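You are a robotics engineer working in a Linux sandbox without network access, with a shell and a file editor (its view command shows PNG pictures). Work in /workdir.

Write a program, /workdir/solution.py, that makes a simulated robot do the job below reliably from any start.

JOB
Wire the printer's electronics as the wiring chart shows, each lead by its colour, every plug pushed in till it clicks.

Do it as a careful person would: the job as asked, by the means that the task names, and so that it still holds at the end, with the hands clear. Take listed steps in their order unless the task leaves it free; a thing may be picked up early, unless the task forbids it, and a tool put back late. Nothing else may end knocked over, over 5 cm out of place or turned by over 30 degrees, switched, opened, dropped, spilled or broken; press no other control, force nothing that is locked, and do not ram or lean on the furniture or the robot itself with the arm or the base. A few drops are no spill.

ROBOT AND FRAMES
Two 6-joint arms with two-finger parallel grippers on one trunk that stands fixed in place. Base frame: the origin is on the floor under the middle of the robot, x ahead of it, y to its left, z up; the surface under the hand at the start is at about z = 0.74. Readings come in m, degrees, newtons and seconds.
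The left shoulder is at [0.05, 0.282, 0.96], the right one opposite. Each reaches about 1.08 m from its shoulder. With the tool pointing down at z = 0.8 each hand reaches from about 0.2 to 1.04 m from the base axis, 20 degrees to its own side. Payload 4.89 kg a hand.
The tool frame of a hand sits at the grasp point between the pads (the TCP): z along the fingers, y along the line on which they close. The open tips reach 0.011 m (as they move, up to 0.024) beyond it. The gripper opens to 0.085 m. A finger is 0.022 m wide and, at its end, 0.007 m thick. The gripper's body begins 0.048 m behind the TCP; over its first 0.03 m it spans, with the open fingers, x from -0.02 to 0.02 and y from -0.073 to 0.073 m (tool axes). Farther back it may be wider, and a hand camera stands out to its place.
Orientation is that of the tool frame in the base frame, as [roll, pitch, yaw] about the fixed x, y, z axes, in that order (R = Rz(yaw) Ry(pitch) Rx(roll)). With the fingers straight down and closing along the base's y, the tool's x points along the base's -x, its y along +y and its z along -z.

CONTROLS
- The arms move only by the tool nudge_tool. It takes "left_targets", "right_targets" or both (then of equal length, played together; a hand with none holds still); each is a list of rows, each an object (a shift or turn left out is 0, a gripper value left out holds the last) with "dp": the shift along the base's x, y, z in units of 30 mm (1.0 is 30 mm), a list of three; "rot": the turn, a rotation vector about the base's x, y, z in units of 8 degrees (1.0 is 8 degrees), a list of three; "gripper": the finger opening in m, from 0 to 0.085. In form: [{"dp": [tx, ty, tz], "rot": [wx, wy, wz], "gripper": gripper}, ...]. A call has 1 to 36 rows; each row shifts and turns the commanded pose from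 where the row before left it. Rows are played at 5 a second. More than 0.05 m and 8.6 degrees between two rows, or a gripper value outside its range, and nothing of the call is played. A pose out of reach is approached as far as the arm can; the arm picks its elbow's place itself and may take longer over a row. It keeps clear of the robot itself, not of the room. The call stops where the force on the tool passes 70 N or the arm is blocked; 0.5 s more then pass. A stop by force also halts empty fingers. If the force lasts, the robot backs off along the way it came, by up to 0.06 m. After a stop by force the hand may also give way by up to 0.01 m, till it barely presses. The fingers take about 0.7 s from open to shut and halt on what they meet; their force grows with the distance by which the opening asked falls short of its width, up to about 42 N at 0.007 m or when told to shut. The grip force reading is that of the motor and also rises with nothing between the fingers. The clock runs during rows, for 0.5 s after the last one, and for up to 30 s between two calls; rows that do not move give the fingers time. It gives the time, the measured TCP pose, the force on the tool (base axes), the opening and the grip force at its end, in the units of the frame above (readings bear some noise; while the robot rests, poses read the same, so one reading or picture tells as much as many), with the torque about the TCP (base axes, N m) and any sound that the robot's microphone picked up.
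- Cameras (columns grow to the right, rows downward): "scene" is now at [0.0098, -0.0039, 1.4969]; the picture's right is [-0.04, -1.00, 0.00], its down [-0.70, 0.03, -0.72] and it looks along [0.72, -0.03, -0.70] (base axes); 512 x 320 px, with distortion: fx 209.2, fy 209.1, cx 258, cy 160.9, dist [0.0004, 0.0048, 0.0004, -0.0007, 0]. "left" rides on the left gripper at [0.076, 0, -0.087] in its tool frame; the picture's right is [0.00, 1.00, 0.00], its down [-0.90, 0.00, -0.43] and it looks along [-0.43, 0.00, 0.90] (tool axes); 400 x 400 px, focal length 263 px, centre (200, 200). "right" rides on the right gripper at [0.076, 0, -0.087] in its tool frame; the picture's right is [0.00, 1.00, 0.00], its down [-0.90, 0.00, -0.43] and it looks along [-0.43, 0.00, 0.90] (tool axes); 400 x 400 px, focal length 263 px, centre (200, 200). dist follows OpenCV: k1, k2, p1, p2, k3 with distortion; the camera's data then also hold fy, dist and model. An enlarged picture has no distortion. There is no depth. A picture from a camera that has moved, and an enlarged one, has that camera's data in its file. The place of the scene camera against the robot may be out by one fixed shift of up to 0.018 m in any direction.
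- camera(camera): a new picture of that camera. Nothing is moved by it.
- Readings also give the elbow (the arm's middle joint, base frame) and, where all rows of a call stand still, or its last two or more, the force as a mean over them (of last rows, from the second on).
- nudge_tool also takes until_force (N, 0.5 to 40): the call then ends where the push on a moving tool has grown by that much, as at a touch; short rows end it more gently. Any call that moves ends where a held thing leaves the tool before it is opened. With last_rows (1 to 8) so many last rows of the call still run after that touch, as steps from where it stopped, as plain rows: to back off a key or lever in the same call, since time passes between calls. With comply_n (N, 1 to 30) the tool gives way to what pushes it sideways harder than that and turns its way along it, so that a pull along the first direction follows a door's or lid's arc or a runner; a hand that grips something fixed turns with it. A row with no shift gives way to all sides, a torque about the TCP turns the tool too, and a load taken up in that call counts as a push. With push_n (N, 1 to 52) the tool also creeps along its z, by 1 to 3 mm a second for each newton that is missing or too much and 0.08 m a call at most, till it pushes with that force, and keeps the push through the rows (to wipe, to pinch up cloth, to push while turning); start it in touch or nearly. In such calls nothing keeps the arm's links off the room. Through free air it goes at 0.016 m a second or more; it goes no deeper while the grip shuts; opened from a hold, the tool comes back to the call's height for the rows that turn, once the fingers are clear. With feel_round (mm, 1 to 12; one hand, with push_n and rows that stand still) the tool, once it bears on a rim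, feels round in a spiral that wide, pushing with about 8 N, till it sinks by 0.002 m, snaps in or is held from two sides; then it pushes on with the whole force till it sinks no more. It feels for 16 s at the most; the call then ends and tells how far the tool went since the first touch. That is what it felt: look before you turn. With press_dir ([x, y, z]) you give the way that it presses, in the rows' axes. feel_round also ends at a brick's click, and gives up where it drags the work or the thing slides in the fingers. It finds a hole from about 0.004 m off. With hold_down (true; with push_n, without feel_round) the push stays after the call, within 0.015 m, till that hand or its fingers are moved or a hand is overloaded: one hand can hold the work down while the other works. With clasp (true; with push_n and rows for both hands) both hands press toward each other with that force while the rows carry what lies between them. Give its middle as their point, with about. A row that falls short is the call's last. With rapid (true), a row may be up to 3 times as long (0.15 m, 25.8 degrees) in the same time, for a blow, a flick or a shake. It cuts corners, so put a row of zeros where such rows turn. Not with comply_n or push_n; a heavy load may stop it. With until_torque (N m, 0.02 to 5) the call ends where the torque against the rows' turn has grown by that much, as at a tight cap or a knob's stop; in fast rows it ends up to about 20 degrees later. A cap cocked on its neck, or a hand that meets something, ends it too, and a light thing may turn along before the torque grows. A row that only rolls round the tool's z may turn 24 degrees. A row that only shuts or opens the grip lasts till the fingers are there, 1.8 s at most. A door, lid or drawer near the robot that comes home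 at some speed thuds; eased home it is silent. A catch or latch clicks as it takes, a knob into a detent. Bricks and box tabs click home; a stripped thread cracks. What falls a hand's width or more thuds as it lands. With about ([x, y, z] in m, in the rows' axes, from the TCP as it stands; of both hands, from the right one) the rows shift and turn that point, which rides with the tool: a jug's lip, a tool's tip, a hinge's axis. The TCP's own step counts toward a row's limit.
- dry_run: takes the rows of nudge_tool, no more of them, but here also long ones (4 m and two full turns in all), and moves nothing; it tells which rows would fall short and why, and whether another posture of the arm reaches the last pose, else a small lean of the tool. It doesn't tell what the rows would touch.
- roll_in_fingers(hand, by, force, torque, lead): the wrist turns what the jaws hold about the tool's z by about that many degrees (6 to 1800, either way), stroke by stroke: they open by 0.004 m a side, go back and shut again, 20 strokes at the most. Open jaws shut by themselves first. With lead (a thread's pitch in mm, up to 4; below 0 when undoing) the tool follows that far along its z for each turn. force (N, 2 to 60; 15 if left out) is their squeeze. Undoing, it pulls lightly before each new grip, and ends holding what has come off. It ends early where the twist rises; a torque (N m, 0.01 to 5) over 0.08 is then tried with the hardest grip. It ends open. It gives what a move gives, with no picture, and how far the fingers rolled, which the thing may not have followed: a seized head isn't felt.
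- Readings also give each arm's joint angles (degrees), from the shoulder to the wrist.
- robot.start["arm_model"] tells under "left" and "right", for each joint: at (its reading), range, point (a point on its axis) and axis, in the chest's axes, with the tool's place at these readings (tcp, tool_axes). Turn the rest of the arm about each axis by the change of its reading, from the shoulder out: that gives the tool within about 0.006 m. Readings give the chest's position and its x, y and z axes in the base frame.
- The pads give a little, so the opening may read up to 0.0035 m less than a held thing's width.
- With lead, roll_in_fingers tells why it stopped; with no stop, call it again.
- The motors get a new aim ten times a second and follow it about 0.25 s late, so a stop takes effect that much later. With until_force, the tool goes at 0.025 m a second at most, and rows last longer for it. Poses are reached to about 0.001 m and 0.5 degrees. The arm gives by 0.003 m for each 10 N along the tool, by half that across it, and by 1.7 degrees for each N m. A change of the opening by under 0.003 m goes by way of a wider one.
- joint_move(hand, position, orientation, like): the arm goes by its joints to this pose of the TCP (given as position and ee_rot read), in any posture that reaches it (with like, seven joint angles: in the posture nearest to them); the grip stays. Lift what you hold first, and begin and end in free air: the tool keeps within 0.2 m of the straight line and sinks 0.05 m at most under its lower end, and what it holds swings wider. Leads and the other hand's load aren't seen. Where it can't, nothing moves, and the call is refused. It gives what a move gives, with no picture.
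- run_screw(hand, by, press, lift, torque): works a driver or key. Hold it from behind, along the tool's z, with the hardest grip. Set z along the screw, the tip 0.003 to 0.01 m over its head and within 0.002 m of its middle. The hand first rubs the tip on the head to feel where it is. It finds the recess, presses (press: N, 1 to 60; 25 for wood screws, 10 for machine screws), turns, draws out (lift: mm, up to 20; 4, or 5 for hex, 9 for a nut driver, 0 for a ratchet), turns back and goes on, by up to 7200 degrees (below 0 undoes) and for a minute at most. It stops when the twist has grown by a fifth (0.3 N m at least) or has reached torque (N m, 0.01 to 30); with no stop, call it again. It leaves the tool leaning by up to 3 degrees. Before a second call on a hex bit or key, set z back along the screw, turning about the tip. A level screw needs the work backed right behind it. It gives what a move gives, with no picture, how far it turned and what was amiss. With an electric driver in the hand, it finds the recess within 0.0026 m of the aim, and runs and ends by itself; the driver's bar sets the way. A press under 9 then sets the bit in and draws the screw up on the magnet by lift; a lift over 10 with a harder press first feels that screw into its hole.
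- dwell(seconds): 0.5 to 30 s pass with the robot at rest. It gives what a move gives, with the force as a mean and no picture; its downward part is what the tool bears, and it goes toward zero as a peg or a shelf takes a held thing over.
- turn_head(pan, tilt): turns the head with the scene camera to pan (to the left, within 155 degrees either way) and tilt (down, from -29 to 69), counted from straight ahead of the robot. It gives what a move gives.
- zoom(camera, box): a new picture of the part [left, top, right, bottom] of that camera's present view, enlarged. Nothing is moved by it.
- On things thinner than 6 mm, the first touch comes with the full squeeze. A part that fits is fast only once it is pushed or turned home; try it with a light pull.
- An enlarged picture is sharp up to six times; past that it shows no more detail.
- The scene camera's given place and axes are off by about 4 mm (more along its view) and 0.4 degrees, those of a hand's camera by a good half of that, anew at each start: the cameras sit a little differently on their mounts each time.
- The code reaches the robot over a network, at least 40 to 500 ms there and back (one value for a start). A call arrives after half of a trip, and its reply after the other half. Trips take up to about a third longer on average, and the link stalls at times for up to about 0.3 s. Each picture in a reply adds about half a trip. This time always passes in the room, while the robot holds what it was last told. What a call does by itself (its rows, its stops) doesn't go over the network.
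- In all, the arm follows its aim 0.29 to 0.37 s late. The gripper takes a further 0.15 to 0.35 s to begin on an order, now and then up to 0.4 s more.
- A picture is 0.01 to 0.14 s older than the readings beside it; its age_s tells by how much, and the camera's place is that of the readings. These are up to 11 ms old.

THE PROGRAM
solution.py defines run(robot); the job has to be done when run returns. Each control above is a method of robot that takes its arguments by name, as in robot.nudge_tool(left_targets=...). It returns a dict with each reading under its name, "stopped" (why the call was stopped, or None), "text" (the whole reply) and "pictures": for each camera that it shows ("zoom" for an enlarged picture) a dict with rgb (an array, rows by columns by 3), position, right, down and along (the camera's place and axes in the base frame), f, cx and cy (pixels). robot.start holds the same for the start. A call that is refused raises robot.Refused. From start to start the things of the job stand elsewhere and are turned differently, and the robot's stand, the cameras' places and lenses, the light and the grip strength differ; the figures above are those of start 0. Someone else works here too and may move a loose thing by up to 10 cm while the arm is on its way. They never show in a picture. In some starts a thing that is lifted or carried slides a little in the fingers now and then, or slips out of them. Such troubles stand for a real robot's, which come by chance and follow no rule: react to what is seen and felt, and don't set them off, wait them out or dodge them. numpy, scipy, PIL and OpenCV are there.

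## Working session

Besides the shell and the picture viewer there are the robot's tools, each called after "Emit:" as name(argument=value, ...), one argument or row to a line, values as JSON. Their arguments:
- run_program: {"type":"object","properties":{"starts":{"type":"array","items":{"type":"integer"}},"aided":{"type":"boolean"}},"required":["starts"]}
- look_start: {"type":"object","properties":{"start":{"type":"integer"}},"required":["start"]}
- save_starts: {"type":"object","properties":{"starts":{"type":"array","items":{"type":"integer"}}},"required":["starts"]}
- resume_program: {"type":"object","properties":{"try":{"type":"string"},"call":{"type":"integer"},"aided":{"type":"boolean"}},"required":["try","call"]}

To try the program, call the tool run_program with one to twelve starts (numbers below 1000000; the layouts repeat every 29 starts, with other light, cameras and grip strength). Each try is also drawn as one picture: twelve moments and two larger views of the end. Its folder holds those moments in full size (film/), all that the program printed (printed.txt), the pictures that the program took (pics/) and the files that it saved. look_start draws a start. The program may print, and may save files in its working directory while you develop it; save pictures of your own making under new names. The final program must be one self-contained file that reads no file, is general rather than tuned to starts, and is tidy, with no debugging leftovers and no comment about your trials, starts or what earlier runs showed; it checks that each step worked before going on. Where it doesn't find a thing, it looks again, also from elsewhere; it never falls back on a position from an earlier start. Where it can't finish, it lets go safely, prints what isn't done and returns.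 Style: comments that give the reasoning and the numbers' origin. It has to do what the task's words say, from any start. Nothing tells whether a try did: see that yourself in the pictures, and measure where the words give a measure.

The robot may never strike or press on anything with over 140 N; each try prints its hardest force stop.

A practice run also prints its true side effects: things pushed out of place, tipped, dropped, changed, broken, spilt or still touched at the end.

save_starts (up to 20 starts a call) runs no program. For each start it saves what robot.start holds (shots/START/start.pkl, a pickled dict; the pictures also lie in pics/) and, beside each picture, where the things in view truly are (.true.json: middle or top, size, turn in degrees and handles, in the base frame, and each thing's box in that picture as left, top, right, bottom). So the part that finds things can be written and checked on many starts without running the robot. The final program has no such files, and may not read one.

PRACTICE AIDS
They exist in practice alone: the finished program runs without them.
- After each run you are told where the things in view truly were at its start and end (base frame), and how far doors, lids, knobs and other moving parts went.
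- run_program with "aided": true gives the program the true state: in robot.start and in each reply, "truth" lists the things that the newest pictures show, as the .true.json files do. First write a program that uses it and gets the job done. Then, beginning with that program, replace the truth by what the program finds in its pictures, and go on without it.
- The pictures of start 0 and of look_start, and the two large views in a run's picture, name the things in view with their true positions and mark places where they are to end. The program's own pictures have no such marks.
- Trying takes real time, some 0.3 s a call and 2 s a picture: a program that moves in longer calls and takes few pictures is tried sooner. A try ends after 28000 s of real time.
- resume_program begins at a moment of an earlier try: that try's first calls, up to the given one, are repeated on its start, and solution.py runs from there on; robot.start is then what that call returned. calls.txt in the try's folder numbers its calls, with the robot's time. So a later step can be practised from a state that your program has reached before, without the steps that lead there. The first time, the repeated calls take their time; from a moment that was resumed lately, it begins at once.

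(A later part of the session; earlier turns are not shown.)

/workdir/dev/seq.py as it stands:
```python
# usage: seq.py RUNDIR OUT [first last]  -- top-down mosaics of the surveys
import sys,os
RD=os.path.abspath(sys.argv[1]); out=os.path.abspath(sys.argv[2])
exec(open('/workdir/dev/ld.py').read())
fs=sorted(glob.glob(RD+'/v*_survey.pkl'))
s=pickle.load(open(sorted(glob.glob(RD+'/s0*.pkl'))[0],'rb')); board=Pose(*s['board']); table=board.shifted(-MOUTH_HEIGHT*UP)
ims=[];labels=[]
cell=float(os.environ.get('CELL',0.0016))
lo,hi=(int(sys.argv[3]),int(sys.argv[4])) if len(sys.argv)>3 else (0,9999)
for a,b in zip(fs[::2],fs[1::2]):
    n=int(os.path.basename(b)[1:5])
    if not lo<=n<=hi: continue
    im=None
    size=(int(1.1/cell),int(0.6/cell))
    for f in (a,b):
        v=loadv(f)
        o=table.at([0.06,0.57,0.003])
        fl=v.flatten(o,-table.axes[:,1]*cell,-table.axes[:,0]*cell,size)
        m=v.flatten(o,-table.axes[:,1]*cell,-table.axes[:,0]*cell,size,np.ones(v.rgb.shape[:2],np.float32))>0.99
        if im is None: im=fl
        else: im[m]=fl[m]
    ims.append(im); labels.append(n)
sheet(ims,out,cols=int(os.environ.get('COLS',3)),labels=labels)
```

Emit:
run_program(
  starts=[90,87,88,89,91,92,93,94,95,96],
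  aided=true,
)

```text
start 90: the program ran to its end; ended at 664 s after 263 calls; force stops 0; side effects: none; picture: runs/026_start90/film.png
truly, at the start (base frame, m): red lead middle [0.737, -0.103, 0.744]; red plug middle [0.762, 0.002, 0.746], turned -27.0 degrees; red plug middle [0.803, -0.002, 0.746], turned -26.0 degrees; green lead middle [0.56, 0.088, 0.743]; green plug middle [0.608, -0.016, 0.746], turned -145.0 degrees; green plug middle [0.641, 0.006, 0.746], turned -145.0 degrees; blue lead middle [0.794, 0.269, 0.743]; blue plug middle [0.754, 0.165, 0.746], turned 162.0 degrees; blue plug middle [0.792, 0.153, 0.746], turned 162.0 degrees; yellow lead middle [0.587, 0.354, 0.743]; yellow plug middle [0.601, 0.239, 0.746], turned -163.0 degrees; yellow plug middle [0.639, 0.251, 0.746], turned -163.0 degrees; black lead middle [0.697, -0.218, 0.743]; black plug middle [0.623, -0.125, 0.746], turned 27.0 degrees; black plug middle [0.666, -0.111, 0.747], turned 31.0 degrees
truly, at the end (base frame, m): red lead middle [0.709, 0.116, 0.762]; red plug middle [0.812, 0.2, 0.784], turned -90.0 degrees; red plug middle [0.812, 0.03, 0.784], turned -90.0 degrees; green lead middle [0.744, 0.202, 0.76]; green plug middle [0.812, 0.33, 0.784], turned -90.0 degrees; green plug middle [0.812, 0.07, 0.784], turned -90.0 degrees; blue lead middle [0.711, -0.089, 0.775]; blue plug middle [0.812, -0.05, 0.784], turned -90.0 degrees; blue plug middle [0.812, -0.14, 0.784], turned -90.0 degrees; yellow lead middle [0.738, -0.124, 0.759]; yellow plug middle [0.814, -0.01, 0.784], turned -90.0 degrees; yellow plug middle [0.813, -0.225, 0.784], turned -90.0 degrees; black lead middle [0.71, 0.192, 0.771]; black plug middle [0.813, 0.265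, 0.784], turned 90.0 degrees; black plug middle [0.813, 0.11, 0.784], turned 90.0 degrees
All ten plugs have clicked in.

start 87: the program ran to its end; ended at 726 s after 260 calls; force stops 0; side effects: none; picture: runs/026_start87/film.png
truly, at the start (base frame, m): red lead middle [0.708, -0.095, 0.743]; red plug middle [0.76, 0.007, 0.746], turned -37.0 degrees; red plug middle [0.792, -0.016, 0.746], turned -37.0 degrees; green lead middle [0.658, 0.145, 0.743]; green plug middle [0.657, 0.03, 0.746], turned -171.0 degrees; green plug middle [0.696, 0.037, 0.746], turned -171.0 degrees; blue lead middle [0.796, 0.171, 0.743]; blue plug middle [0.809, 0.057, 0.746], turned -164.0 degrees; blue plug middle [0.847, 0.068, 0.746], turned -164.0 degrees; yellow lead middle [0.766, 0.307, 0.743]; yellow plug middle [0.697, 0.214, 0.746], turned 153.0 degrees; yellow plug middle [0.732, 0.196, 0.746], turned 154.0 degrees; black lead middle [0.685, -0.206, 0.744]; black plug middle [0.61, -0.117, 0.746], turned 30.0 degrees; black plug middle [0.645, -0.099, 0.746], turned 28.0 degrees
truly, at the end (base frame, m): red lead middle [0.758, 0.166, 0.762]; red plug middle [0.862, 0.25, 0.784], turned -90.0 degrees; red plug middle [0.862, 0.08, 0.784], turned -90.0 degrees; green lead middle [0.775, 0.251, 0.762]; green plug middle [0.862, 0.12, 0.784], turned -90.0 degrees; green plug middle [0.862, 0.38, 0.784], turned -90.0 degrees; blue lead middle [0.764, -0.053, 0.776]; blue plug middle [0.862, 0.0, 0.784], turned -90.0 degrees; blue plug middle [0.862, -0.09, 0.784], turned -90.0 degrees; yellow lead middle [0.766, -0.065, 0.761]; yellow plug middle [0.863, -0.175, 0.784], turned -90.0 degrees; yellow plug middle [0.864, 0.04, 0.784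], turned -90.0 degrees; black lead middle [0.757, 0.239, 0.761]; black plug middle [0.863, 0.315, 0.783], turned -90.0 degrees; black plug middle [0.863, 0.16, 0.784], turned -90.0 degrees
All ten plugs have clicked in.

start 88: the program ran to its end; ended at 849 s after 305 calls; force stops 0; side effects: none; picture: runs/026_start88/film.png
truly, at the start (base frame, m): red lead middle [0.824, -0.159, 0.743]; red plug middle [0.817, -0.044, 0.746], turned -7.0 degrees; red plug middle [0.857, -0.049, 0.746], turned -7.0 degrees; green lead middle [0.686, 0.089, 0.743]; green plug middle [0.657, -0.021, 0.746], turned 175.0 degrees; green plug middle [0.697, -0.025, 0.746], turned 175.0 degrees; blue lead middle [0.789, 0.15, 0.743]; blue plug middle [0.748, 0.043, 0.746], turned 169.0 degrees; blue plug middle [0.787, 0.036, 0.746], turned 169.0 degrees; yellow lead middle [0.561, 0.197, 0.743]; yellow plug middle [0.592, 0.085, 0.746], turned -154.0 degrees; yellow plug middle [0.628, 0.102, 0.746], turned -154.0 degrees; black lead middle [0.668, -0.273, 0.743]; black plug middle [0.679, -0.158, 0.746], turned -15.0 degrees; black plug middle [0.717, -0.169, 0.746], turned -15.0 degrees
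truly, at the end (base frame, m): red lead middle [0.758, 0.066, 0.761]; red plug middle [0.862, 0.15, 0.784], turned -90.0 degrees; red plug middle [0.862, -0.02, 0.784], turned -90.0 degrees; green lead middle [0.798, 0.157, 0.762]; green plug middle [0.862, 0.28, 0.784], turned -90.0 degrees; green plug middle [0.862, 0.02, 0.784], turned -90.0 degrees; blue lead middle [0.761, -0.133, 0.774]; blue plug middle [0.862, -0.1, 0.784], turned -90.0 degrees; blue plug middle [0.862, -0.19, 0.784], turned -90.0 degrees; yellow lead middle [0.766, -0.169, 0.76]; yellow plug middle [0.863, -0.275, 0.784], turned -90.0 degrees; yellow plug middle [0.864, -0.06, 0.784], turned -90.0 degrees; black lead middle [0.757, 0.138, 0.761]; black plug middle [0.863, 0.215, 0.784], turned -90.0 degrees; black plug middle [0.863, 0.06, 0.784], turned -89.0 degrees
All ten plugs have clicked in.

start 89: the program ran to its end; ended at 830 s after 319 calls; force stops 0; side effects: none; picture: runs/026_start89/film.png
truly, at the start (base frame, m): red lead middle [0.786, -0.164, 0.743]; red plug middle [0.739, -0.06, 0.746], turned 17.0 degrees; red plug middle [0.777, -0.049, 0.746], turned 17.0 degrees; green lead middle [0.614, 0.127, 0.743]; green plug middle [0.603, 0.013, 0.746], turned -176.0 degrees; green plug middle [0.643, 0.016, 0.746], turned -175.0 degrees; blue lead middle [0.647, 0.164, 0.743]; blue plug middle [0.694, 0.06, 0.746], turned -147.0 degrees; blue plug middle [0.726, 0.082, 0.746], turned -145.0 degrees; yellow lead middle [0.513, 0.222, 0.743]; yellow plug middle [0.533, 0.107, 0.746], turned -160.0 degrees; yellow plug middle [0.571, 0.121, 0.746], turned -160.0 degrees; black lead middle [0.594, -0.279, 0.743]; black plug middle [0.638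, -0.172, 0.746], turned -33.0 degrees; black plug middle [0.672, -0.194, 0.746], turned -33.0 degrees
truly, at the end (base frame, m): red lead middle [0.708, 0.117, 0.761]; red plug middle [0.812, 0.2, 0.783], turned -90.0 degrees; red plug middle [0.812, 0.03, 0.784], turned -90.0 degrees; green lead middle [0.725, 0.2, 0.762]; green plug middle [0.812, 0.07, 0.784], turned -90.0 degrees; green plug middle [0.812, 0.33, 0.784], turned -90.0 degrees; blue lead middle [0.714, -0.102, 0.775]; blue plug middle [0.812, -0.05, 0.783], turned -90.0 degrees; blue plug middle [0.812, -0.14, 0.784], turned -90.0 degrees; yellow lead middle [0.715, -0.115, 0.761]; yellow plug middle [0.813, -0.225, 0.784], turned -90.0 degrees; yellow plug middle [0.813, -0.01, 0.784], turned -90.0 degrees; black lead middle [0.72, 0.184, 0.77]; black plug middle [0.813, 0.11, 0.784], turned -90.0 degrees; black plug middle [0.813, 0.265, 0.784], turned -90.0 degrees
All ten plugs have clicked in.

start 91: the program ran to its end; ended at 766 s after 312 calls; force stops 0; side effects: none; picture: runs/026_start91/film.png
truly, at the start (base frame, m): red lead middle [0.839, -0.189, 0.743]; red plug middle [0.788, -0.093, 0.746], turned 30.0 degrees; red plug middle [0.822, -0.072, 0.746], turned 30.0 degrees; green lead middle [0.754, 0.068, 0.743]; green plug middle [0.696, -0.028, 0.746], turned 151.0 degrees; green plug middle [0.731, -0.047, 0.746], turned 151.0 degrees; blue lead middle [0.816, 0.143, 0.743]; blue plug middle [0.789, 0.032, 0.746], turned 176.0 degrees; blue plug middle [0.829, 0.029, 0.746], turned 176.0 degrees; yellow lead middle [0.774, 0.295, 0.743]; yellow plug middle [0.692, 0.214, 0.746], turned 145.0 degrees; yellow plug middle [0.724, 0.191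, 0.746], turned 145.0 degrees; black lead middle [0.615, -0.227, 0.743]; black plug middle [0.626, -0.112, 0.746], turned -16.0 degrees; black plug middle [0.664, -0.123, 0.746], turned -16.0 degrees
truly, at the end (base frame, m): red lead middle [0.831, 0.156, 0.762]; red plug middle [0.862, 0.03, 0.784], turned -90.0 degrees; red plug middle [0.862, 0.2, 0.784], turned -90.0 degrees; green lead middle [0.797, 0.202, 0.764]; green plug middle [0.861, 0.071, 0.782], turned -92.0 degrees; green plug middle [0.862, 0.33, 0.784], turned -90.0 degrees; blue lead middle [0.755, -0.088, 0.76]; blue plug middle [0.862, -0.14, 0.784], turned -90.0 degrees; blue plug middle [0.862, -0.05, 0.784], turned -90.0 degrees; yellow lead middle [0.777, -0.109, 0.769]; yellow plug middle [0.864, -0.01, 0.784], turned -90.0 degrees; yellow plug middle [0.863, -0.225, 0.785], turned -90.0 degrees; black lead middle [0.757, 0.186, 0.761]; black plug middle [0.863, 0.265, 0.784], turned -90.0 degrees; black plug middle [0.863, 0.11, 0.784], turned -90.0 degrees
All ten plugs have clicked in.

start 92: the program ran to its end; ended at 715 s after 261 calls; force stops 0; side effects: none; picture: runs/026_start92/film.png
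truly, at the start (base frame, m): red lead middle [0.773, -0.139, 0.743]; red plug middle [0.815, -0.032, 0.746], turned -31.0 degrees; red plug middle [0.849, -0.052, 0.746], turned -31.0 degrees; green lead middle [0.737, 0.158, 0.743]; green plug middle [0.727, 0.044, 0.746], turned -175.0 degrees; green plug middle [0.767, 0.047, 0.746], turned -175.0 degrees; blue lead middle [0.794, 0.288, 0.743]; blue plug middle [0.827, 0.178, 0.746], turned -153.0 degrees; blue plug middle [0.863, 0.196, 0.746], turned -154.0 degrees; yellow lead middle [0.665, 0.419, 0.743]; yellow plug middle [0.673, 0.303, 0.746], turned -166.0 degrees; yellow plug middle [0.712, 0.313, 0.746], turned -166.0 degrees; black lead middle [0.547, -0.158, 0.743]; black plug middle [0.583, -0.048, 0.746], turned -28.0 degrees; black plug middle [0.619, -0.067, 0.746], turned -28.0 degrees
truly, at the end (base frame, m): red lead middle [0.765, 0.17, 0.771]; red plug middle [0.862, 0.08, 0.784], turned -90.0 degrees; red plug middle [0.862, 0.25, 0.784], turned -90.0 degrees; green lead middle [0.775, 0.25, 0.761]; green plug middle [0.862, 0.12, 0.784], turned -90.0 degrees; green plug middle [0.862, 0.38, 0.784], turned -90.0 degrees; blue lead middle [0.762, -0.05, 0.762]; blue plug middle [0.862, 0.0, 0.784], turned -90.0 degrees; blue plug middle [0.862, -0.09, 0.783], turned -90.0 degrees; yellow lead middle [0.792, -0.073, 0.769]; yellow plug middle [0.864, -0.175, 0.784], turned -90.0 degrees; yellow plug middle [0.864, 0.04, 0.784], turned -90.0 degrees; black lead middle [0.774, 0.223, 0.771]; black plug middle [0.863, 0.16, 0.784], turned -90.0 degrees; black plug middle [0.863, 0.315, 0.784], turned -90.0 degrees
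All ten plugs have clicked in.

start 93: the program ran to its end; ended at 874 s after 331 calls; force stops 0; side effects: none; picture: runs/026_start93/film.png
truly, at the start (base frame, m): red lead middle [0.752, -0.08, 0.743]; red plug middle [0.723, 0.026, 0.746], turned 16.0 degrees; red plug middle [0.761, 0.037, 0.746], turned 16.0 degrees; green lead middle [0.593, 0.143, 0.744]; green plug middle [0.565, 0.035, 0.746], turned 176.0 degrees; green plug middle [0.604, 0.026, 0.746], turned 176.0 degrees; blue lead middle [0.703, 0.236, 0.743]; blue plug middle [0.723, 0.123, 0.746], turned -160.0 degrees; blue plug middle [0.761, 0.137, 0.746], turned -160.0 degrees; yellow lead middle [0.544, 0.187, 0.744]; yellow plug middle [0.476, 0.091, 0.746], turned 154.0 degrees; yellow plug middle [0.513, 0.077, 0.746], turned 156.0 degrees; black lead middle [0.463, -0.191, 0.743]; black plug middle [0.483, -0.077, 0.746], turned -20.0 degrees; black plug middle [0.521, -0.091, 0.746], turned -20.0 degrees
truly, at the end (base frame, m): red lead middle [0.676, 0.133, 0.763]; red plug middle [0.762, 0.03, 0.784], turned -90.0 degrees; red plug middle [0.762, 0.2, 0.784], turned -90.0 degrees; green lead middle [0.708, 0.196, 0.765]; green plug middle [0.762, 0.07, 0.784], turned -90.0 degrees; green plug middle [0.762, 0.33, 0.784], turned -90.0 degrees; blue lead middle [0.67, -0.109, 0.776]; blue plug middle [0.762, -0.05, 0.784], turned -90.0 degrees; blue plug middle [0.762, -0.14, 0.784], turned -90.0 degrees; yellow lead middle [0.686, -0.127, 0.772]; yellow plug middle [0.763, -0.01, 0.784], turned 90.0 degrees; yellow plug middle [0.763, -0.225, 0.784], turned 90.0 degrees; black lead middle [0.67, 0.184, 0.77]; black plug middle [0.763, 0.11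, 0.784], turned -91.0 degrees; black plug middle [0.762, 0.265, 0.783], turned -90.0 degrees
All ten plugs have clicked in.

start 94: the program ran to its end; ended at 713 s after 295 calls; force stops 0; side effects: none; picture: runs/026_start94/film.png
truly, at the start (base frame, m): red lead middle [0.718, -0.226, 0.743]; red plug middle [0.691, -0.114, 0.746], turned 3.0 degrees; red plug middle [0.731, -0.112, 0.746], turned 3.0 degrees; green lead middle [0.546, 0.034, 0.743]; green plug middle [0.582, -0.075, 0.746], turned -152.0 degrees; green plug middle [0.617, -0.056, 0.746], turned -152.0 degrees; blue lead middle [0.742, 0.106, 0.743]; blue plug middle [0.713, -0.005, 0.746], turned 175.0 degrees; blue plug middle [0.753, -0.008, 0.746], turned 175.0 degrees; yellow lead middle [0.607, 0.264, 0.743]; yellow plug middle [0.581, 0.151, 0.746], turned 177.0 degrees; yellow plug middle [0.62, 0.149, 0.746], turned 177.0 degrees; black lead middle [0.672, -0.368, 0.743]; black plug middle [0.585, -0.293, 0.746], turned 39.0 degrees; black plug middle [0.616, -0.268, 0.746], turned 39.0 degrees
truly, at the end (base frame, m): red lead middle [0.659, 0.014, 0.759]; red plug middle [0.762, 0.1, 0.784], turned -90.0 degrees; red plug middle [0.762, -0.07, 0.784], turned -90.0 degrees; green lead middle [0.674, 0.1, 0.761]; green plug middle [0.762, -0.03, 0.783], turned -90.0 degrees; green plug middle [0.762, 0.23, 0.784], turned -90.0 degrees; blue lead middle [0.669, -0.208, 0.776]; blue plug middle [0.762, -0.15, 0.784], turned -90.0 degrees; blue plug middle [0.762, -0.24, 0.784], turned -90.0 degrees; yellow lead middle [0.684, -0.22, 0.771]; yellow plug middle [0.763, -0.325, 0.784], turned -90.0 degrees; yellow plug middle [0.763, -0.11, 0.784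], turned -90.0 degrees; black lead middle [0.675, 0.084, 0.764]; black plug middle [0.763, 0.01, 0.783], turned -92.0 degrees; black plug middle [0.763, 0.165, 0.784], turned -90.0 degrees
All ten plugs have clicked in.

start 95: the program ran to its end; ended at 2679 s after 1106 calls; force stops 0; side effects: none; picture: runs/026_start95/film.png
truly, at the start (base frame, m): red lead middle [0.768, -0.111, 0.743]; red plug middle [0.782, 0.003, 0.746], turned -17.0 degrees; red plug middle [0.82, -0.009, 0.746], turned -17.0 degrees; green lead middle [0.682, 0.152, 0.743]; green plug middle [0.648, 0.085, 0.746], turned 164.0 degrees; green plug middle [0.687, 0.074, 0.746], turned 164.0 degrees; blue lead middle [0.852, 0.253, 0.743]; blue plug middle [0.823, 0.147, 0.746], turned 164.0 degrees; blue plug middle [0.862, 0.137, 0.746], turned 164.0 degrees; yellow lead middle [0.718, 0.322, 0.743]; yellow plug middle [0.675, 0.214, 0.746], turned 168.0 degrees; yellow plug middle [0.714, 0.206, 0.746], turned 168.0 degrees; black lead middle [0.617, -0.141, 0.743]; black plug middle [0.608, -0.026, 0.746], turned -5.0 degrees; black plug middle [0.648, -0.03, 0.746], turned -5.0 degrees
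truly, at the end (base frame, m): red lead middle [0.758, 0.166, 0.761]; red plug middle [0.862, 0.25, 0.784], turned -90.0 degrees; red plug middle [0.862, 0.08, 0.784], turned -90.0 degrees; green lead middle [0.797, 0.252, 0.759]; green plug middle [0.862, 0.38, 0.784], turned -90.0 degrees; green plug middle [0.862, 0.12, 0.784], turned -90.0 degrees; blue lead middle [0.819, -0.007, 0.771]; blue plug middle [0.862, 0.0, 0.784], turned -90.0 degrees; blue plug middle [0.862, -0.09, 0.784], turned -90.0 degrees; yellow lead middle [0.806, -0.055, 0.757]; yellow plug middle [0.861, 0.039, 0.783], turned -89.0 degrees; yellow plug middle [0.863, -0.175, 0.784], turned -90.0 degrees; black lead middle [0.764, 0.231, 0.774]; black plug middle [0.863, 0.16, 0.784], turned -90.0 degrees; black plug middle [0.863, 0.314, 0.783], turned -88.0 degrees
All ten plugs have clicked in.

start 96: the program ran to its end; ended at 639 s after 258 calls; force stops 0; side effects: none; picture: runs/026_start96/film.png
truly, at the start (base frame, m): red lead middle [0.761, -0.212, 0.743]; red plug middle [0.756, -0.098, 0.746], turned -7.0 degrees; red plug middle [0.796, -0.103, 0.746], turned -7.0 degrees; green lead middle [0.644, -0.025, 0.743]; green plug middle [0.622, -0.138, 0.746], turned 179.0 degrees; green plug middle [0.662, -0.139, 0.746], turned 179.0 degrees; blue lead middle [0.794, 0.228, 0.743]; blue plug middle [0.759, 0.12, 0.746], turned 170.0 degrees; blue plug middle [0.799, 0.113, 0.746], turned 170.0 degrees; yellow lead middle [0.662, 0.339, 0.743]; yellow plug middle [0.629, 0.228, 0.746], turned 173.0 degrees; yellow plug middle [0.668, 0.223, 0.746], turned 173.0 degrees; black lead middle [0.552, -0.238, 0.743]; black plug middle [0.521,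 -0.127, 0.746], turned 5.0 degrees; black plug middle [0.561, -0.123, 0.746], turned 5.0 degrees
truly, at the end (base frame, m): red lead middle [0.709, 0.064, 0.76]; red plug middle [0.812, 0.15, 0.784], turned -90.0 degrees; red plug middle [0.812, -0.02, 0.784], turned -90.0 degrees; green lead middle [0.724, 0.149, 0.763]; green plug middle [0.812, 0.02, 0.784], turned -90.0 degrees; green plug middle [0.812, 0.28, 0.784], turned -90.0 degrees; blue lead middle [0.718, -0.161, 0.777]; blue plug middle [0.812, -0.1, 0.784], turned -90.0 degrees; blue plug middle [0.812, -0.19, 0.784], turned -90.0 degrees; yellow lead middle [0.742, -0.173, 0.765]; yellow plug middle [0.813, -0.275, 0.784], turned -90.0 degrees; yellow plug middle [0.813, -0.06, 0.784], turned -90.0 degrees; black lead middle [0.724, 0.135, 0.765]; black plug middle [0.813, 0.06, 0.784], turned -90.0 degrees; black plug middle [0.813, 0.215, 0.784], turned -90.0 degrees
All ten plugs have clicked in.
```

```bash
cd /workdir/dev; ./show.sh -q ../runs/026_*; python3 t_land.py '026_*' | grep -v "^  "
```

```text
== ../runs/026_start87
#204 insert yellow r20 EXTRUDER (p-4 r-2)
#222 insert black l10 RELAY err(0.5 0.3 -1.6 p-0)
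 steps 12 t 724.5
== ../runs/026_start88
#65 insert green l20 Y MOTOR held(1.2 0.9 -4.3 t111) e-3.4/0.38 held(1.2 0.4 -4.1 t111) e-3.6/0.17 -> slid
#178 insert yellow r20 EXTRUDER (p-6 r-1)
#221 insert blue r20 Z MOTOR -> out of reach
#225 insert blue r20 Z MOTOR held(0.4 0.4 -0.6 t95)
 steps 15 t 847.4
== ../runs/026_start89
#86 insert red r20 X MOTOR held(0.8 -0.4 -0.4 t94)
#106 insert red l20 X e-1.2/0.61
#124 insert blue r20 Z held(1.2 0.1 0.1 t94)
#182 insert black l20 HEAT held(1.6 -0. -2.1 t94) e-1.4/0.61 p-0.8! -> slid
#206 insert yellow l20 EXT held(0.4 0.2 -0.1 t96) e-1.2/0.45 held(-0.1 0.5 -0.4 t96) e-1.4/0.12 -> slid
 steps 15 t 829.2
== ../runs/026_start90
#103 insert red l20 X MOTOR w16.7
#243 insert black l20 HEAT err(-0.4 0.9 -1.3 p0) held(-0.1 -0.4 -1.8 t90) e1.2/0.95
 steps 12 t 663.8
== ../runs/026_start91
#124 insert green l20 Y -> out of reach
#128 insert green r20 Y held(1.1 0.1 -0.5 t100)
#171 insert blue l30 Z MOTOR held(0.1 -0.6 1.1 t89)
#252 insert yellow r20 EXTRUDER held(0.8 0.5 -0.5 t86)
#274 insert yellow r20 EXT held(-0.7 -0.2 -1.5 t89) e-1.8/0.0 held(-0.6 0.4 -2.4 t89) e-1.8/0.0 -> slid
#293 insert yellow r20 EXT (p0 r-41)
 steps 15 t 765.6
== ../runs/026_start92
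#181 insert red l20 X (p-7 r-2)
 steps 12 t 714.0
== ../runs/026_start93
#135 insert green l20 Y (p-4 r-1) -> out of reach
#142 insert green l30 Y held(-0.5 0.6 1.1 t90)
#159 insert red l20 X (p-4 r-1) held(0.4 0.3 1.1 t90)
#224 insert yellow r20 EXTRUDER (p0 r87) w12.1 roll-50.0 -> on its side
#238 insert yellow r10 EXTRUDER (p1 r74) w12.0 roll-50.0 -> on its side
#280 insert black l20 RELAY err(2.1 27.1 -0.9 p0)
 steps 18 t 872.9
== ../runs/026_start94
#64 insert blue r20 Z held(0.2 0.4 -0.7 t94) p-7.2! felt [0.0008 -0.0006 0.0008 | -0.1 -3.2 0.6] True
#141 insert green l20 Y held(0.9 -0.2 -1.1 t98)
#179 insert red l20 X held(-0.2 0.2 -0.2 t94)
#224 insert black r20 RELAY err(-0.4 -0.6 -1.2 p-0)
#247 insert black r20 HEAT err(0.5 -0.2 -1.6 p0) held(0.2 0.6 -1.1 t91) e1.8/0.27 held(0.1 0.5 -1.4 t91) e1.6/0.36 -> slid
 PRESS Z True []
 steps 13 t 712.9
== ../runs/026_start95
#135 insert yellow r20 EXT held(-0.6 0.3 -1.7 t90) e-1.2/0.5 p-3.1! felt [-0.0029 0.0009 0.0042 | -2.2 -8.7 -3.8] False -> slid
#160 insert yellow r20 EXT (p-1 r-9) p-13.4! felt [-0.0112 0.0109 0.0026 | 0.7 -1.3 -2.6] False -> slid
#183 insert yellow r20 EXT (p-3 r-6) p-13.8! felt [-0.0112 0.0105 -0.0006 | 0.3 -6.0 2.3] False -> slid
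#207 insert yellow r20 EXT (p-1 r-11) p-13.3! felt [-0.0108 0.0060 -0.0047 | 0.1 -3.7 0.6] False -> slid
#273 insert red l20 X MOTOR (p-4 r-2)
#297 insert red l20 X held(-0.5 0. -0.1 t95)
#314 insert black l20 RELAY held(-0.1 0.2 -1.6 t94) e-1.4/0.66 p5.9! -> slid
#380 insert black l20 HEAT err(0.4 0.4 -1.5 p-0) held(0.7 0.2 -1.5 t91)
#398 insert yellow r20 EXT (p-1 r-9) p-13.4! felt [-0.0108 0.0047 -0.0038 | 0.8 -3.0 0.8] False -> slid
#423 insert yellow l20 EXT (p0 r-11) p-13.1! felt [-0.0108 0.0114 -0.0054 | -0.1 -1.6 0.6] False -> slid
#450 insert yellow r20 EXT (p0 r-11) p-13.2! felt [-0.0109 0.0058 0.0000 | 0.4 -3.1 -0.4] False -> slid
#474 insert yellow r20 EXT (p0 r-12) p-13.4! felt [-0.0103 0.0042 0.0019 | 0.1 -1.1 -0.0] False -> slid
#499 insert yellow l20 EXT (p0 r-13) p-13.1! felt [-0.0111 0.0063 -0.0048 | -0.0 -1.8 0.9] False -> slid
#525 insert yellow l20 EXT (p0 r-11) held(-0.3 0.2 -1.3 t88) p-12.8! felt [-0.0081 0.0068 0.0006 | 0.3 -4.3 1.0] False -> slid
#550 insert yellow r30 EXT (p0 r-11) p-12.6! felt [-0.0097 0.0008 -0.0061 | -0.4 -5.7 0.9] False -> slid
#574 insert yellow l20 EXT (p0 r-11) p-13.2! felt [-0.0108 0.0074 0.0020 | 0.1 -3.0 0.2] False -> slid
#596 insert yellow r20 EXT (p0 r-11) p-11.8! felt [-0.0110 0.0053 0.0063 | 0.5 -10.0 -0.8] False -> slid
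#620 insert yellow r20 EXT (p0 r-11) p-11.9! felt [-0.0110 0.0058 0.0066 | -1.0 -3.3 -1.3] False -> slid
#648 insert yellow l20 EXT (p0 r-12) p-12.5! felt [-0.0105 0.0070 0.0034 | -0.1 -4.7 0.3] False -> slid
#672 insert yellow r30 EXT (p0 r-8) p-12.5! felt [-0.0111 0.0088 0.0045 | -1.5 -7.7 -1.0] False -> slid
#696 insert yellow r20 EXT (p0 r-12) p-12.2! felt [-0.0118 0.0099 0.0034 | -0.3 -9.1 -1.4] False -> slid
#724 insert yellow l20 EXT (p0 r-12) p-13.3! felt [-0.0115 0.0079 0.0073 | 0.3 -9.4 1.6] False -> slid
#747 insert yellow r20 EXT (p0 r-12) p-10.9! felt [-0.0103 0.0109 0.0046 | -1.3 -4.2 -1.8] False -> slid
#771 insert yellow l20 EXT (p1 r-13) p-11.9! felt [-0.0110 -0.0050 -0.0040 | 0.6 -4.5 3.2] False -> slid
#793 insert yellow r20 EXT (p0 r-12) p-13.8! felt [-0.0109 0.0123 -0.0035 | 0.5 -3.2 0.3] False -> slid
#817 insert yellow r30 EXT (p1 r-12) p-13.! felt [-0.0110 -0.0022 0.0041 | -3.0 -4.0 -4.1] False -> slid
#841 insert yellow r20 EXT (p0 r-13) p-12.6! felt [-0.0108 -0.0031 0.0060 | 0.6 -2.0 0.3] False -> slid
#866 insert yellow r30 EXT (p1 r-11) p-11.5! felt [-0.0095 0.0062 0.0050 | 1.2 -9.5 0.8] False -> slid
#890 insert yellow r20 EXT (p0 r-12) p-12.7! felt [-0.0114 -0.0012 0.0075 | -0.6 -3.2 -2.1] False -> slid
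#924 insert yellow r20 EXT p-11.6! felt [-0.0106 -0.0066 0.0068 | 0.3 -8.1 1.4] False -> slid
#949 insert yellow l20 EXT (p0 r-10) err(-0. 0.6 -1.1 p1) p-12.7! felt [-0.0112 -0.0053 -0.0002 | 0.7 -5.4 2.0] False -> slid
#973 insert yellow r20 EXT (p1 r-10) p-9.8! felt [-0.0032 0.0008 0.0037 | -0.2 -2.3 -0.7] False -> slid
#996 insert yellow l20 EXT (p0 r-10) p-2.3! felt [-0.0017 -0.0007 0.0004 | 2.2 -2.8 0.2] True
 <pop#1018> PRESS EXT True ['pop']
 PRESS EXTRUDER True []
 PRESS Z MOTOR True []
 PRESS Z True []
 PRESS EXT True []
 PRESS X True []
 PRESS Y True []
 PRESS HEAT True []
 PRESS X MOTOR True []
 PRESS RELAY True []
 PRESS Y MOTOR True []
 steps 45 t 2678.8
== ../runs/026_start96
#139 insert green l20 Y (p-4 r-1)
#178 insert blue r20 Z (p-7 r0)
 steps 12 t 639.1
clear 21 along [0.013  0.0206 0.0252 0.0301 0.0306] across [-0.0475 -0.0194  0.0123  0.017   0.0192] dx [-0.0475 -0.0164  0.0006  0.0194  0.0231] planned x [-0.38   -0.38   -0.38   -0.38   -0.2765]
insert 50 along [-0.01   -0.0073  0.0367  0.0858  0.1047] across [-0.0597 -0.0398 -0.0007  0.1486  0.1764] dx [-0.0582 -0.04    0.0069  0.044   0.0699] planned x [-0.3948 -0.3948 -0.3948 -0.3471 -0.2126]
```

```bash
cd /workdir/dev; ./show.sh ../runs/026_start95 | head -14 | cut -c1-150; awk '/^STEP #135 /,/^STEP #183 /' ../runs/026_start95/log.txt | grep -v fits | cut -c1-250; CELL=0.0016 COLS=2 python3 seq.py ../runs/026_start95 /tmp/a.png 135 207
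```

```text
== ../runs/026_start95
#26 clear red r20 
#45 tow blue l0 
#56 insert blue l20 Z MOTOR
#77 insert blue r20 Z
#95 clear yellow l20 
#114 insert yellow r20 EXTRUDER
#135 insert yellow r20 EXT held(-0.6 0.3 -1.7 t90) e-1.2/0.5 p-3.1! felt [-0.0029 0.0009 0.0042 | -2.2 -8.7 -3.8] False -> slid
#160 insert yellow r20 EXT (p-1 r-9) p-13.4! felt [-0.0112 0.0109 0.0026 | 0.7 -1.3 -2.6] False -> slid
#183 insert yellow r20 EXT (p-3 r-6) p-13.8! felt [-0.0112 0.0105 -0.0006 | 0.3 -6.0 2.3] False -> slid
#207 insert yellow r20 EXT (p-1 r-11) p-13.3! felt [-0.0108 0.0060 -0.0047 | 0.1 -3.7 0.6] False -> slid
#231 insert green l20 Y
#256 insert green l20 Y MOTOR
#273 insert red l20 X MOTOR (p-4 r-2)
STEP #135 insert yellow right 20 cost 0.36 thing [-0.3825 -0.1415 0.0057 | 163.8 0.0 0.0] goal EXT over [] cpu 1.0
   #136 t=326.8 right 22 [0.4810 -0.1439 0.8344 | 164.2 19.8 -0.1] F [ 0.1  0.3 -0.2] open 0.0235  
   #137 picture right pre [0, 77, 156, 233] 
   #138 t=328.8 right 3 [0.5037 -0.0654 0.8223 | 163.8 20.1 0.1] F [ 0.  -0.9 -0.6] open 0.0235  
   #139 picture right pre [117, 81, 287, 250] 
  seen [0.0011 -0.0005 0.0008 | -0.6 -2.9 -2.4] [('yellow', 1.11, 1.0, 0)] TRUE ['[ 0.1 -0.1  0.2] y1 t87 z[0.739, 0.754]']
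   #140 t=332.4 right 3 [0.4996 -0.0652 0.7830 | 164.2 17.1 -2.6] F [1.  0.3 0.5] open 0.0235  
   #141 t=334.2 right 6 [0.4987 -0.0630 0.7667 | 164.2 17.1 -2.5] F [-1.8 -0.1  1.9] open 0.024 {'until_force': 5} 
   #142 t=336.1 right 3 [0.4988 -0.0630 0.7669 | 164.2 17.1 -2.5] F [ 0.1 -1.1  2.6] open 0.0162  
  gripped [0.4915 -0.0613 0.7468 | 163.2 -2.9 -2.4] 0.0162 above -0.0018
   #143 t=351.7 right 24 [0.7316 -0.0264 0.8243 | -0.3 20.1 0.3] F [-0.3 -0.3  0.4] open 0.0162 {'until_force': 4} 
   #144 picture right held [161, 192, 246, 278] 
  held TRUE ['[-0.6  0.3 -1.7] y1 t90 z[0.797, 0.81]']
  edge yellow -1.2 0.5
   #145 t=354.1 right 8 [0.8314 0.0406 0.8053 | -0.2 19.8 -0.4] F [-0.7 -0.5  0.6] open 0.0162  
   #146 t=355.1 right 2 [0.8394 0.0398 0.8029 | 0.1 20.2 0.1] F [-0.6 -0.6  1. ] open 0.0162  
   #147 t=356.0 right 1 [0.8397 0.0396 0.8031 | 0.1 20.2 0.1] F [-0.9  0.  -0.2] open 0.0162  
   #148 t=356.9 right 1 [0.8409 0.0395 0.8041 | 0.1 19.7 0.0] F [-1.1 -0.3  0.3] open 0.0159  
  before [-13.6  -0.    0.1]
   #149 t=359.5 right 11 [0.8514 0.0394 0.8053 | 0.2 19.7 -0.1] F [-0.6  1.4  1.7] open 0.0159 {'until_force': 18} ["stopped in row 10 (right hand): the force on the tool changed by as much as was asked; the commanded pose now lies on the row's line,
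  pushed [-3.1 -0.2  1.3] False
   #150 t=375.9 right 2 [0.8546 0.0420 0.8091 | -0.9 11.3 -3.8] F [-4.  -1.   0.8] open 0.0159 {'push_n': 20, 'feel_round': 4, 'press_dir': [np.float64(0.9999999569860102), np.float64(0.00029330526374048523), np.float64(0.0)]} ['the right tool went s
  felt [-0.0029 0.0009 0.0042 | -2.2 -8.7 -3.8] False
   #151 t=378.4 right 9 [0.8263 0.0417 0.8096 | -1.0 11.1 -3.9] F [ 0.4 -0.8  0.5] open 0.0159  
   #152 t=379.5 right 2 [0.8259 0.0437 0.8236 | -1.0 11.1 -4.0] F [ 0.9 -0.4 -0.1] open 0.0159  
   #153 t=381.0 right 4 [0.7560 0.0582 0.8237 | 0.1 20.1 0.1] F [-0.2 -0.1 -0.4] open 0.0159  
   #154 t=382.5 right 4 [0.7561 0.0602 0.7791 | 0.1 20.1 0.1] F [-0.8  0.5 -0.7] open 0.0159  
   #155 t=384.4 right 6 [0.7567 0.0597 0.7673 | 0.1 20.1 0.1] F [-0.7  0.2  0.8] open 0.0159 {'until_force': 3} ["stopped in row 6 (right hand): the force on the tool changed by as much as was asked; the commanded pose now lies on the row's line, as 
   #156 t=386.2 right 3 [0.7567 0.0597 0.7673 | 0.1 20.1 0.1] F [0.2 0.3 0.2] open 0.024  
RESULT insert yellow slid
   #157 t=387.5 right 3 [0.7557 0.0595 0.8014 | 0.1 20.1 0.1] F [ 0.  -0.3  0.2] open 0.024  
   #158 t=392.0 right 19 [0.4599 -0.4609 1.2025 | -0.0 -0.1 0.1] F [ 0.   0.  -0.2] open 0.0399  
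   #159 picture scene survey [232, 138, 399, 243] 
   #160 picture scene survey [102, 133, 261, 233] 
  agenda [(-3.0, 'yellow', 'in'), (-0.02, 'green', 'in'), (0.2, 'green', 'clear'), (1.0, 'red', 'in')] [('red', 'black')]
  plugs yellow [([-0.1198 0.0021 0.0057 | 28.0 0.0 0.0], 8, 0.0)]
STEP #160 insert yellow right 20 cost 0.07 thing [-0.1198 0.0021 0.0057 | 28.0 0.0 0.0] goal EXT over [] cpu 1.0
   #161 t=397.5 right 18 [0.7085 0.1493 0.8290 | 28.0 20.1 -0.3] F [-0.2  0.  -0.5] open 0.0238  
   #162 picture right pre [0, 78, 156, 234] 
   #163 t=399.4 right 3 [0.7491 0.0770 0.8242 | 27.7 19.9 0.4] F [ 0.3  0.4 -0.8] open 0.0238  
   #164 picture right pre [118, 72, 289, 244] 
  seen [-0.0013 0.0008 0.0020 | 0.7 -1.8 -9.6] [('yellow', 1.11, 1.0, 0)] TRUE ['[0. 0. 0.] y0 t87 z[0.739, 0.756]']
   #165 t=402.7 right 4 [0.7409 0.0824 0.7835 | 32.4 17.8 -10.3] F [-0.4 -0.4 -0.2] open 0.0238  
   #166 t=404.6 right 6 [0.7432 0.0801 0.7694 | 32.4 17.8 -10.2] F [0.3 0.3 0. ] open 0.0238 {'until_force': 5} 
   #167 t=406.3 right 3 [0.7432 0.0801 0.7694 | 32.4 17.8 -10.2] F [-0.6  0.  -0.7] open 0.0158  
  gripped [0.7535 0.0817 0.7480 | 28.7 -1.8 -9.6] 0.0158 above -0.0006
   #168 t=414.8 right 9 [0.7282 -0.0250 0.8246 | -0.0 20.2 -0.1] F [ 0.7 -0.4  0. ] open 0.0158 {'until_force': 4} 
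   #169 picture right held [162, 193, 245, 277] 
  held TRUE ['[-0.3  0.  -0.3] y0 t89 z[0.797, 0.809]']
  edge yellow 0.0 1.0
   #170 t=417.2 right 8 [0.8304 0.0410 0.8065 | -0.2 19.9 0.3] F [ 0.3 -0.7  0.6] open 0.0158  
   #171 t=418.2 right 2 [0.8372 0.0399 0.8052 | 0.0 19.9 -0.2] F [0.2 0.7 0.3] open 0.0158  
  before [-15.2   0.3  -0.5]
   #172 t=420.0 right 11 [0.8393 0.0430 0.8062 | 0.5 18.9 0.1] F [-2.5  1.   0.1] open 0.0158 {'until_force': 18} ["stopped in row 6 (right hand): the force on the tool changed by as much as was asked; the commanded pose now lies on the row's line, a
  pushed [-13.4   3.6   0.4] False
   #173 t=432.3 right 2 [0.8416 0.0513 0.8085 | 1.6 18.6 -2.7] F [-6.4  2.4 -1. ] open 0.0158 {'push_n': 20, 'feel_round': 4, 'press_dir': [np.float64(0.9999999569860102), np.float64(0.00029330526374048523), np.float64(0.0)]} ['the right tool went si
  felt [-0.0112 0.0109 0.0026 | 0.7 -1.3 -2.6] False
   #174 t=434.8 right 9 [0.8150 0.0485 0.8089 | 1.6 19.2 -2.7] F [ 0.7 -0.1 -0.6] open 0.0158  
   #175 t=435.9 right 2 [0.8150 0.0495 0.8250 | 1.6 19.2 -2.7] F [-0.5 -0.1 -0.8] open 0.0158  
   #176 t=437.6 right 5 [0.7113 -0.0014 0.8240 | -0.4 19.9 -0.2] F [ 0.7 -0.7  0.3] open 0.0158  
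   #177 t=439.1 right 4 [0.7158 -0.0002 0.7827 | 0.1 19.9 -0.2] F [-0.1 -0.2 -0.5] open 0.0158  
   #178 t=441.2 right 7 [0.7147 0.0004 0.7680 | -0.0 19.9 0.3] F [ 0.3  0.3 -0.4] open 0.0158 {'until_force': 3} ["stopped in row 7 (right hand): the force on the tool changed by as much as was asked; the commanded pose now lies on the row's line, as
   #179 t=442.9 right 3 [0.7147 0.0004 0.7680 | -0.0 19.9 0.3] F [-0.3 -0.3 -0.3] open 0.0236  
RESULT insert yellow slid
   #180 t=444.2 right 3 [0.7135 0.0013 0.8013 | -0.0 19.9 0.3] F [ 0.   0.2 -0.7] open 0.0236  
   #181 t=448.5 right 18 [0.4601 -0.4601 1.2013 | -0.0 0.1 0.1] F [-0.8  0.8 -0.8] open 0.0393  
   #182 picture scene survey [232, 138, 399, 243] 
   #183 picture scene survey [102, 133, 261, 233] 
  agenda [(-3.0, 'yellow', 'in'), (-0.02, 'green', 'in'), (0.2, 'green', 'clear'), (1.0, 'red', 'in')] [('red', 'black')]
  plugs yellow [([-0.1827 -0.0351 0.0057 | 41.7 0.0 0.0], 8, 0.0)]
STEP #183 insert yellow right 20 cost 0.11 thing [-0.1827 -0.0351 0.0057 | 41.7 0.0 0.0] goal EXT over [] cpu 1.5
```

View /tmp/a.png

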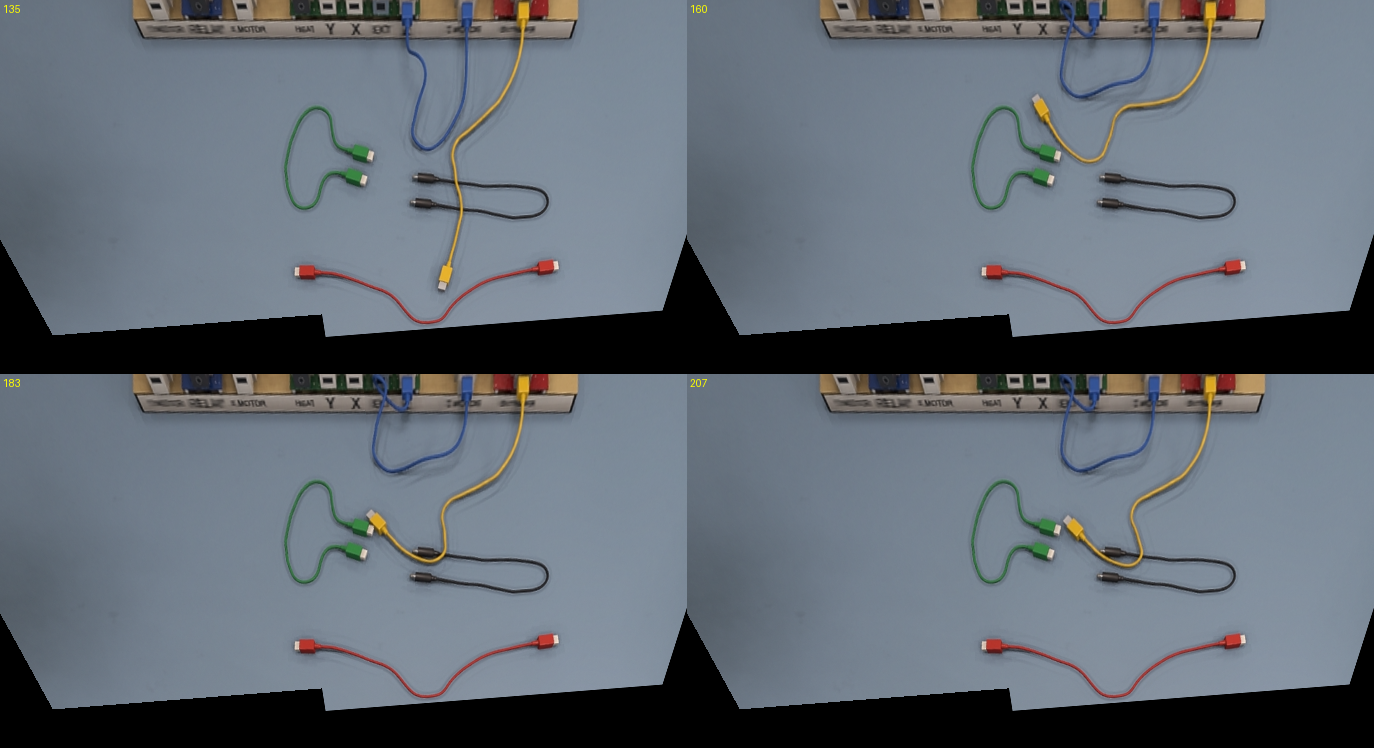

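```bash
cd /workdir/dev; ls; wc -l p*.py; cat build.sh; ls /workdir/runs | tail -20
```

```text
bench.py
bench2.py
bench3.py
build.sh
col.py
exp1.py
exp2.py
exp3.py
exp4.py
exp5.py
exp6.py
exp7.py
fitmodel.py
fitview.py
graspable.py
held.py
last.sh
layouts.py
ld.py
lib0.py
mkresume.py
old1
old2
old3
p1_base.py
p2_board.py
p3_leads.py
p4_plan.py
p5_act.py
sab.py
sab2.py
sab3.py
sab4.py
seat.py
seq.py
show.sh
slide.py
surview.py
t1.py
t2.py
t3.py
t4.py
t5.py
t_6d.py
t_cal.py
t_chart.py
t_cross.py
t_dims.py
t_edge.py
t_far.py
t_land.py
t_nudge.py
t_plan.py
t_sc.py
t_seat.py
t_tip.py
t_top.py
t_tow.py
util.py
vw.py
  331 p1_base.py
  157 p2_board.py
  353 p3_leads.py
  439 p4_plan.py
  364 p5_act.py
 1644 total
#!/bin/bash
cd /workdir/dev; cat p[0-9]_*.py $1 > ../solution.py; python3 -c "import ast;ast.parse(open('../solution.py').read())"
021_start46
022_start37
022_start46
023_start37
024_start44
024_start45
024_start47
025_start59
025_start74
025_start76
026_start87
026_start88
026_start89
026_start90
026_start91
026_start92
026_start93
026_start94
026_start95
026_start96
```

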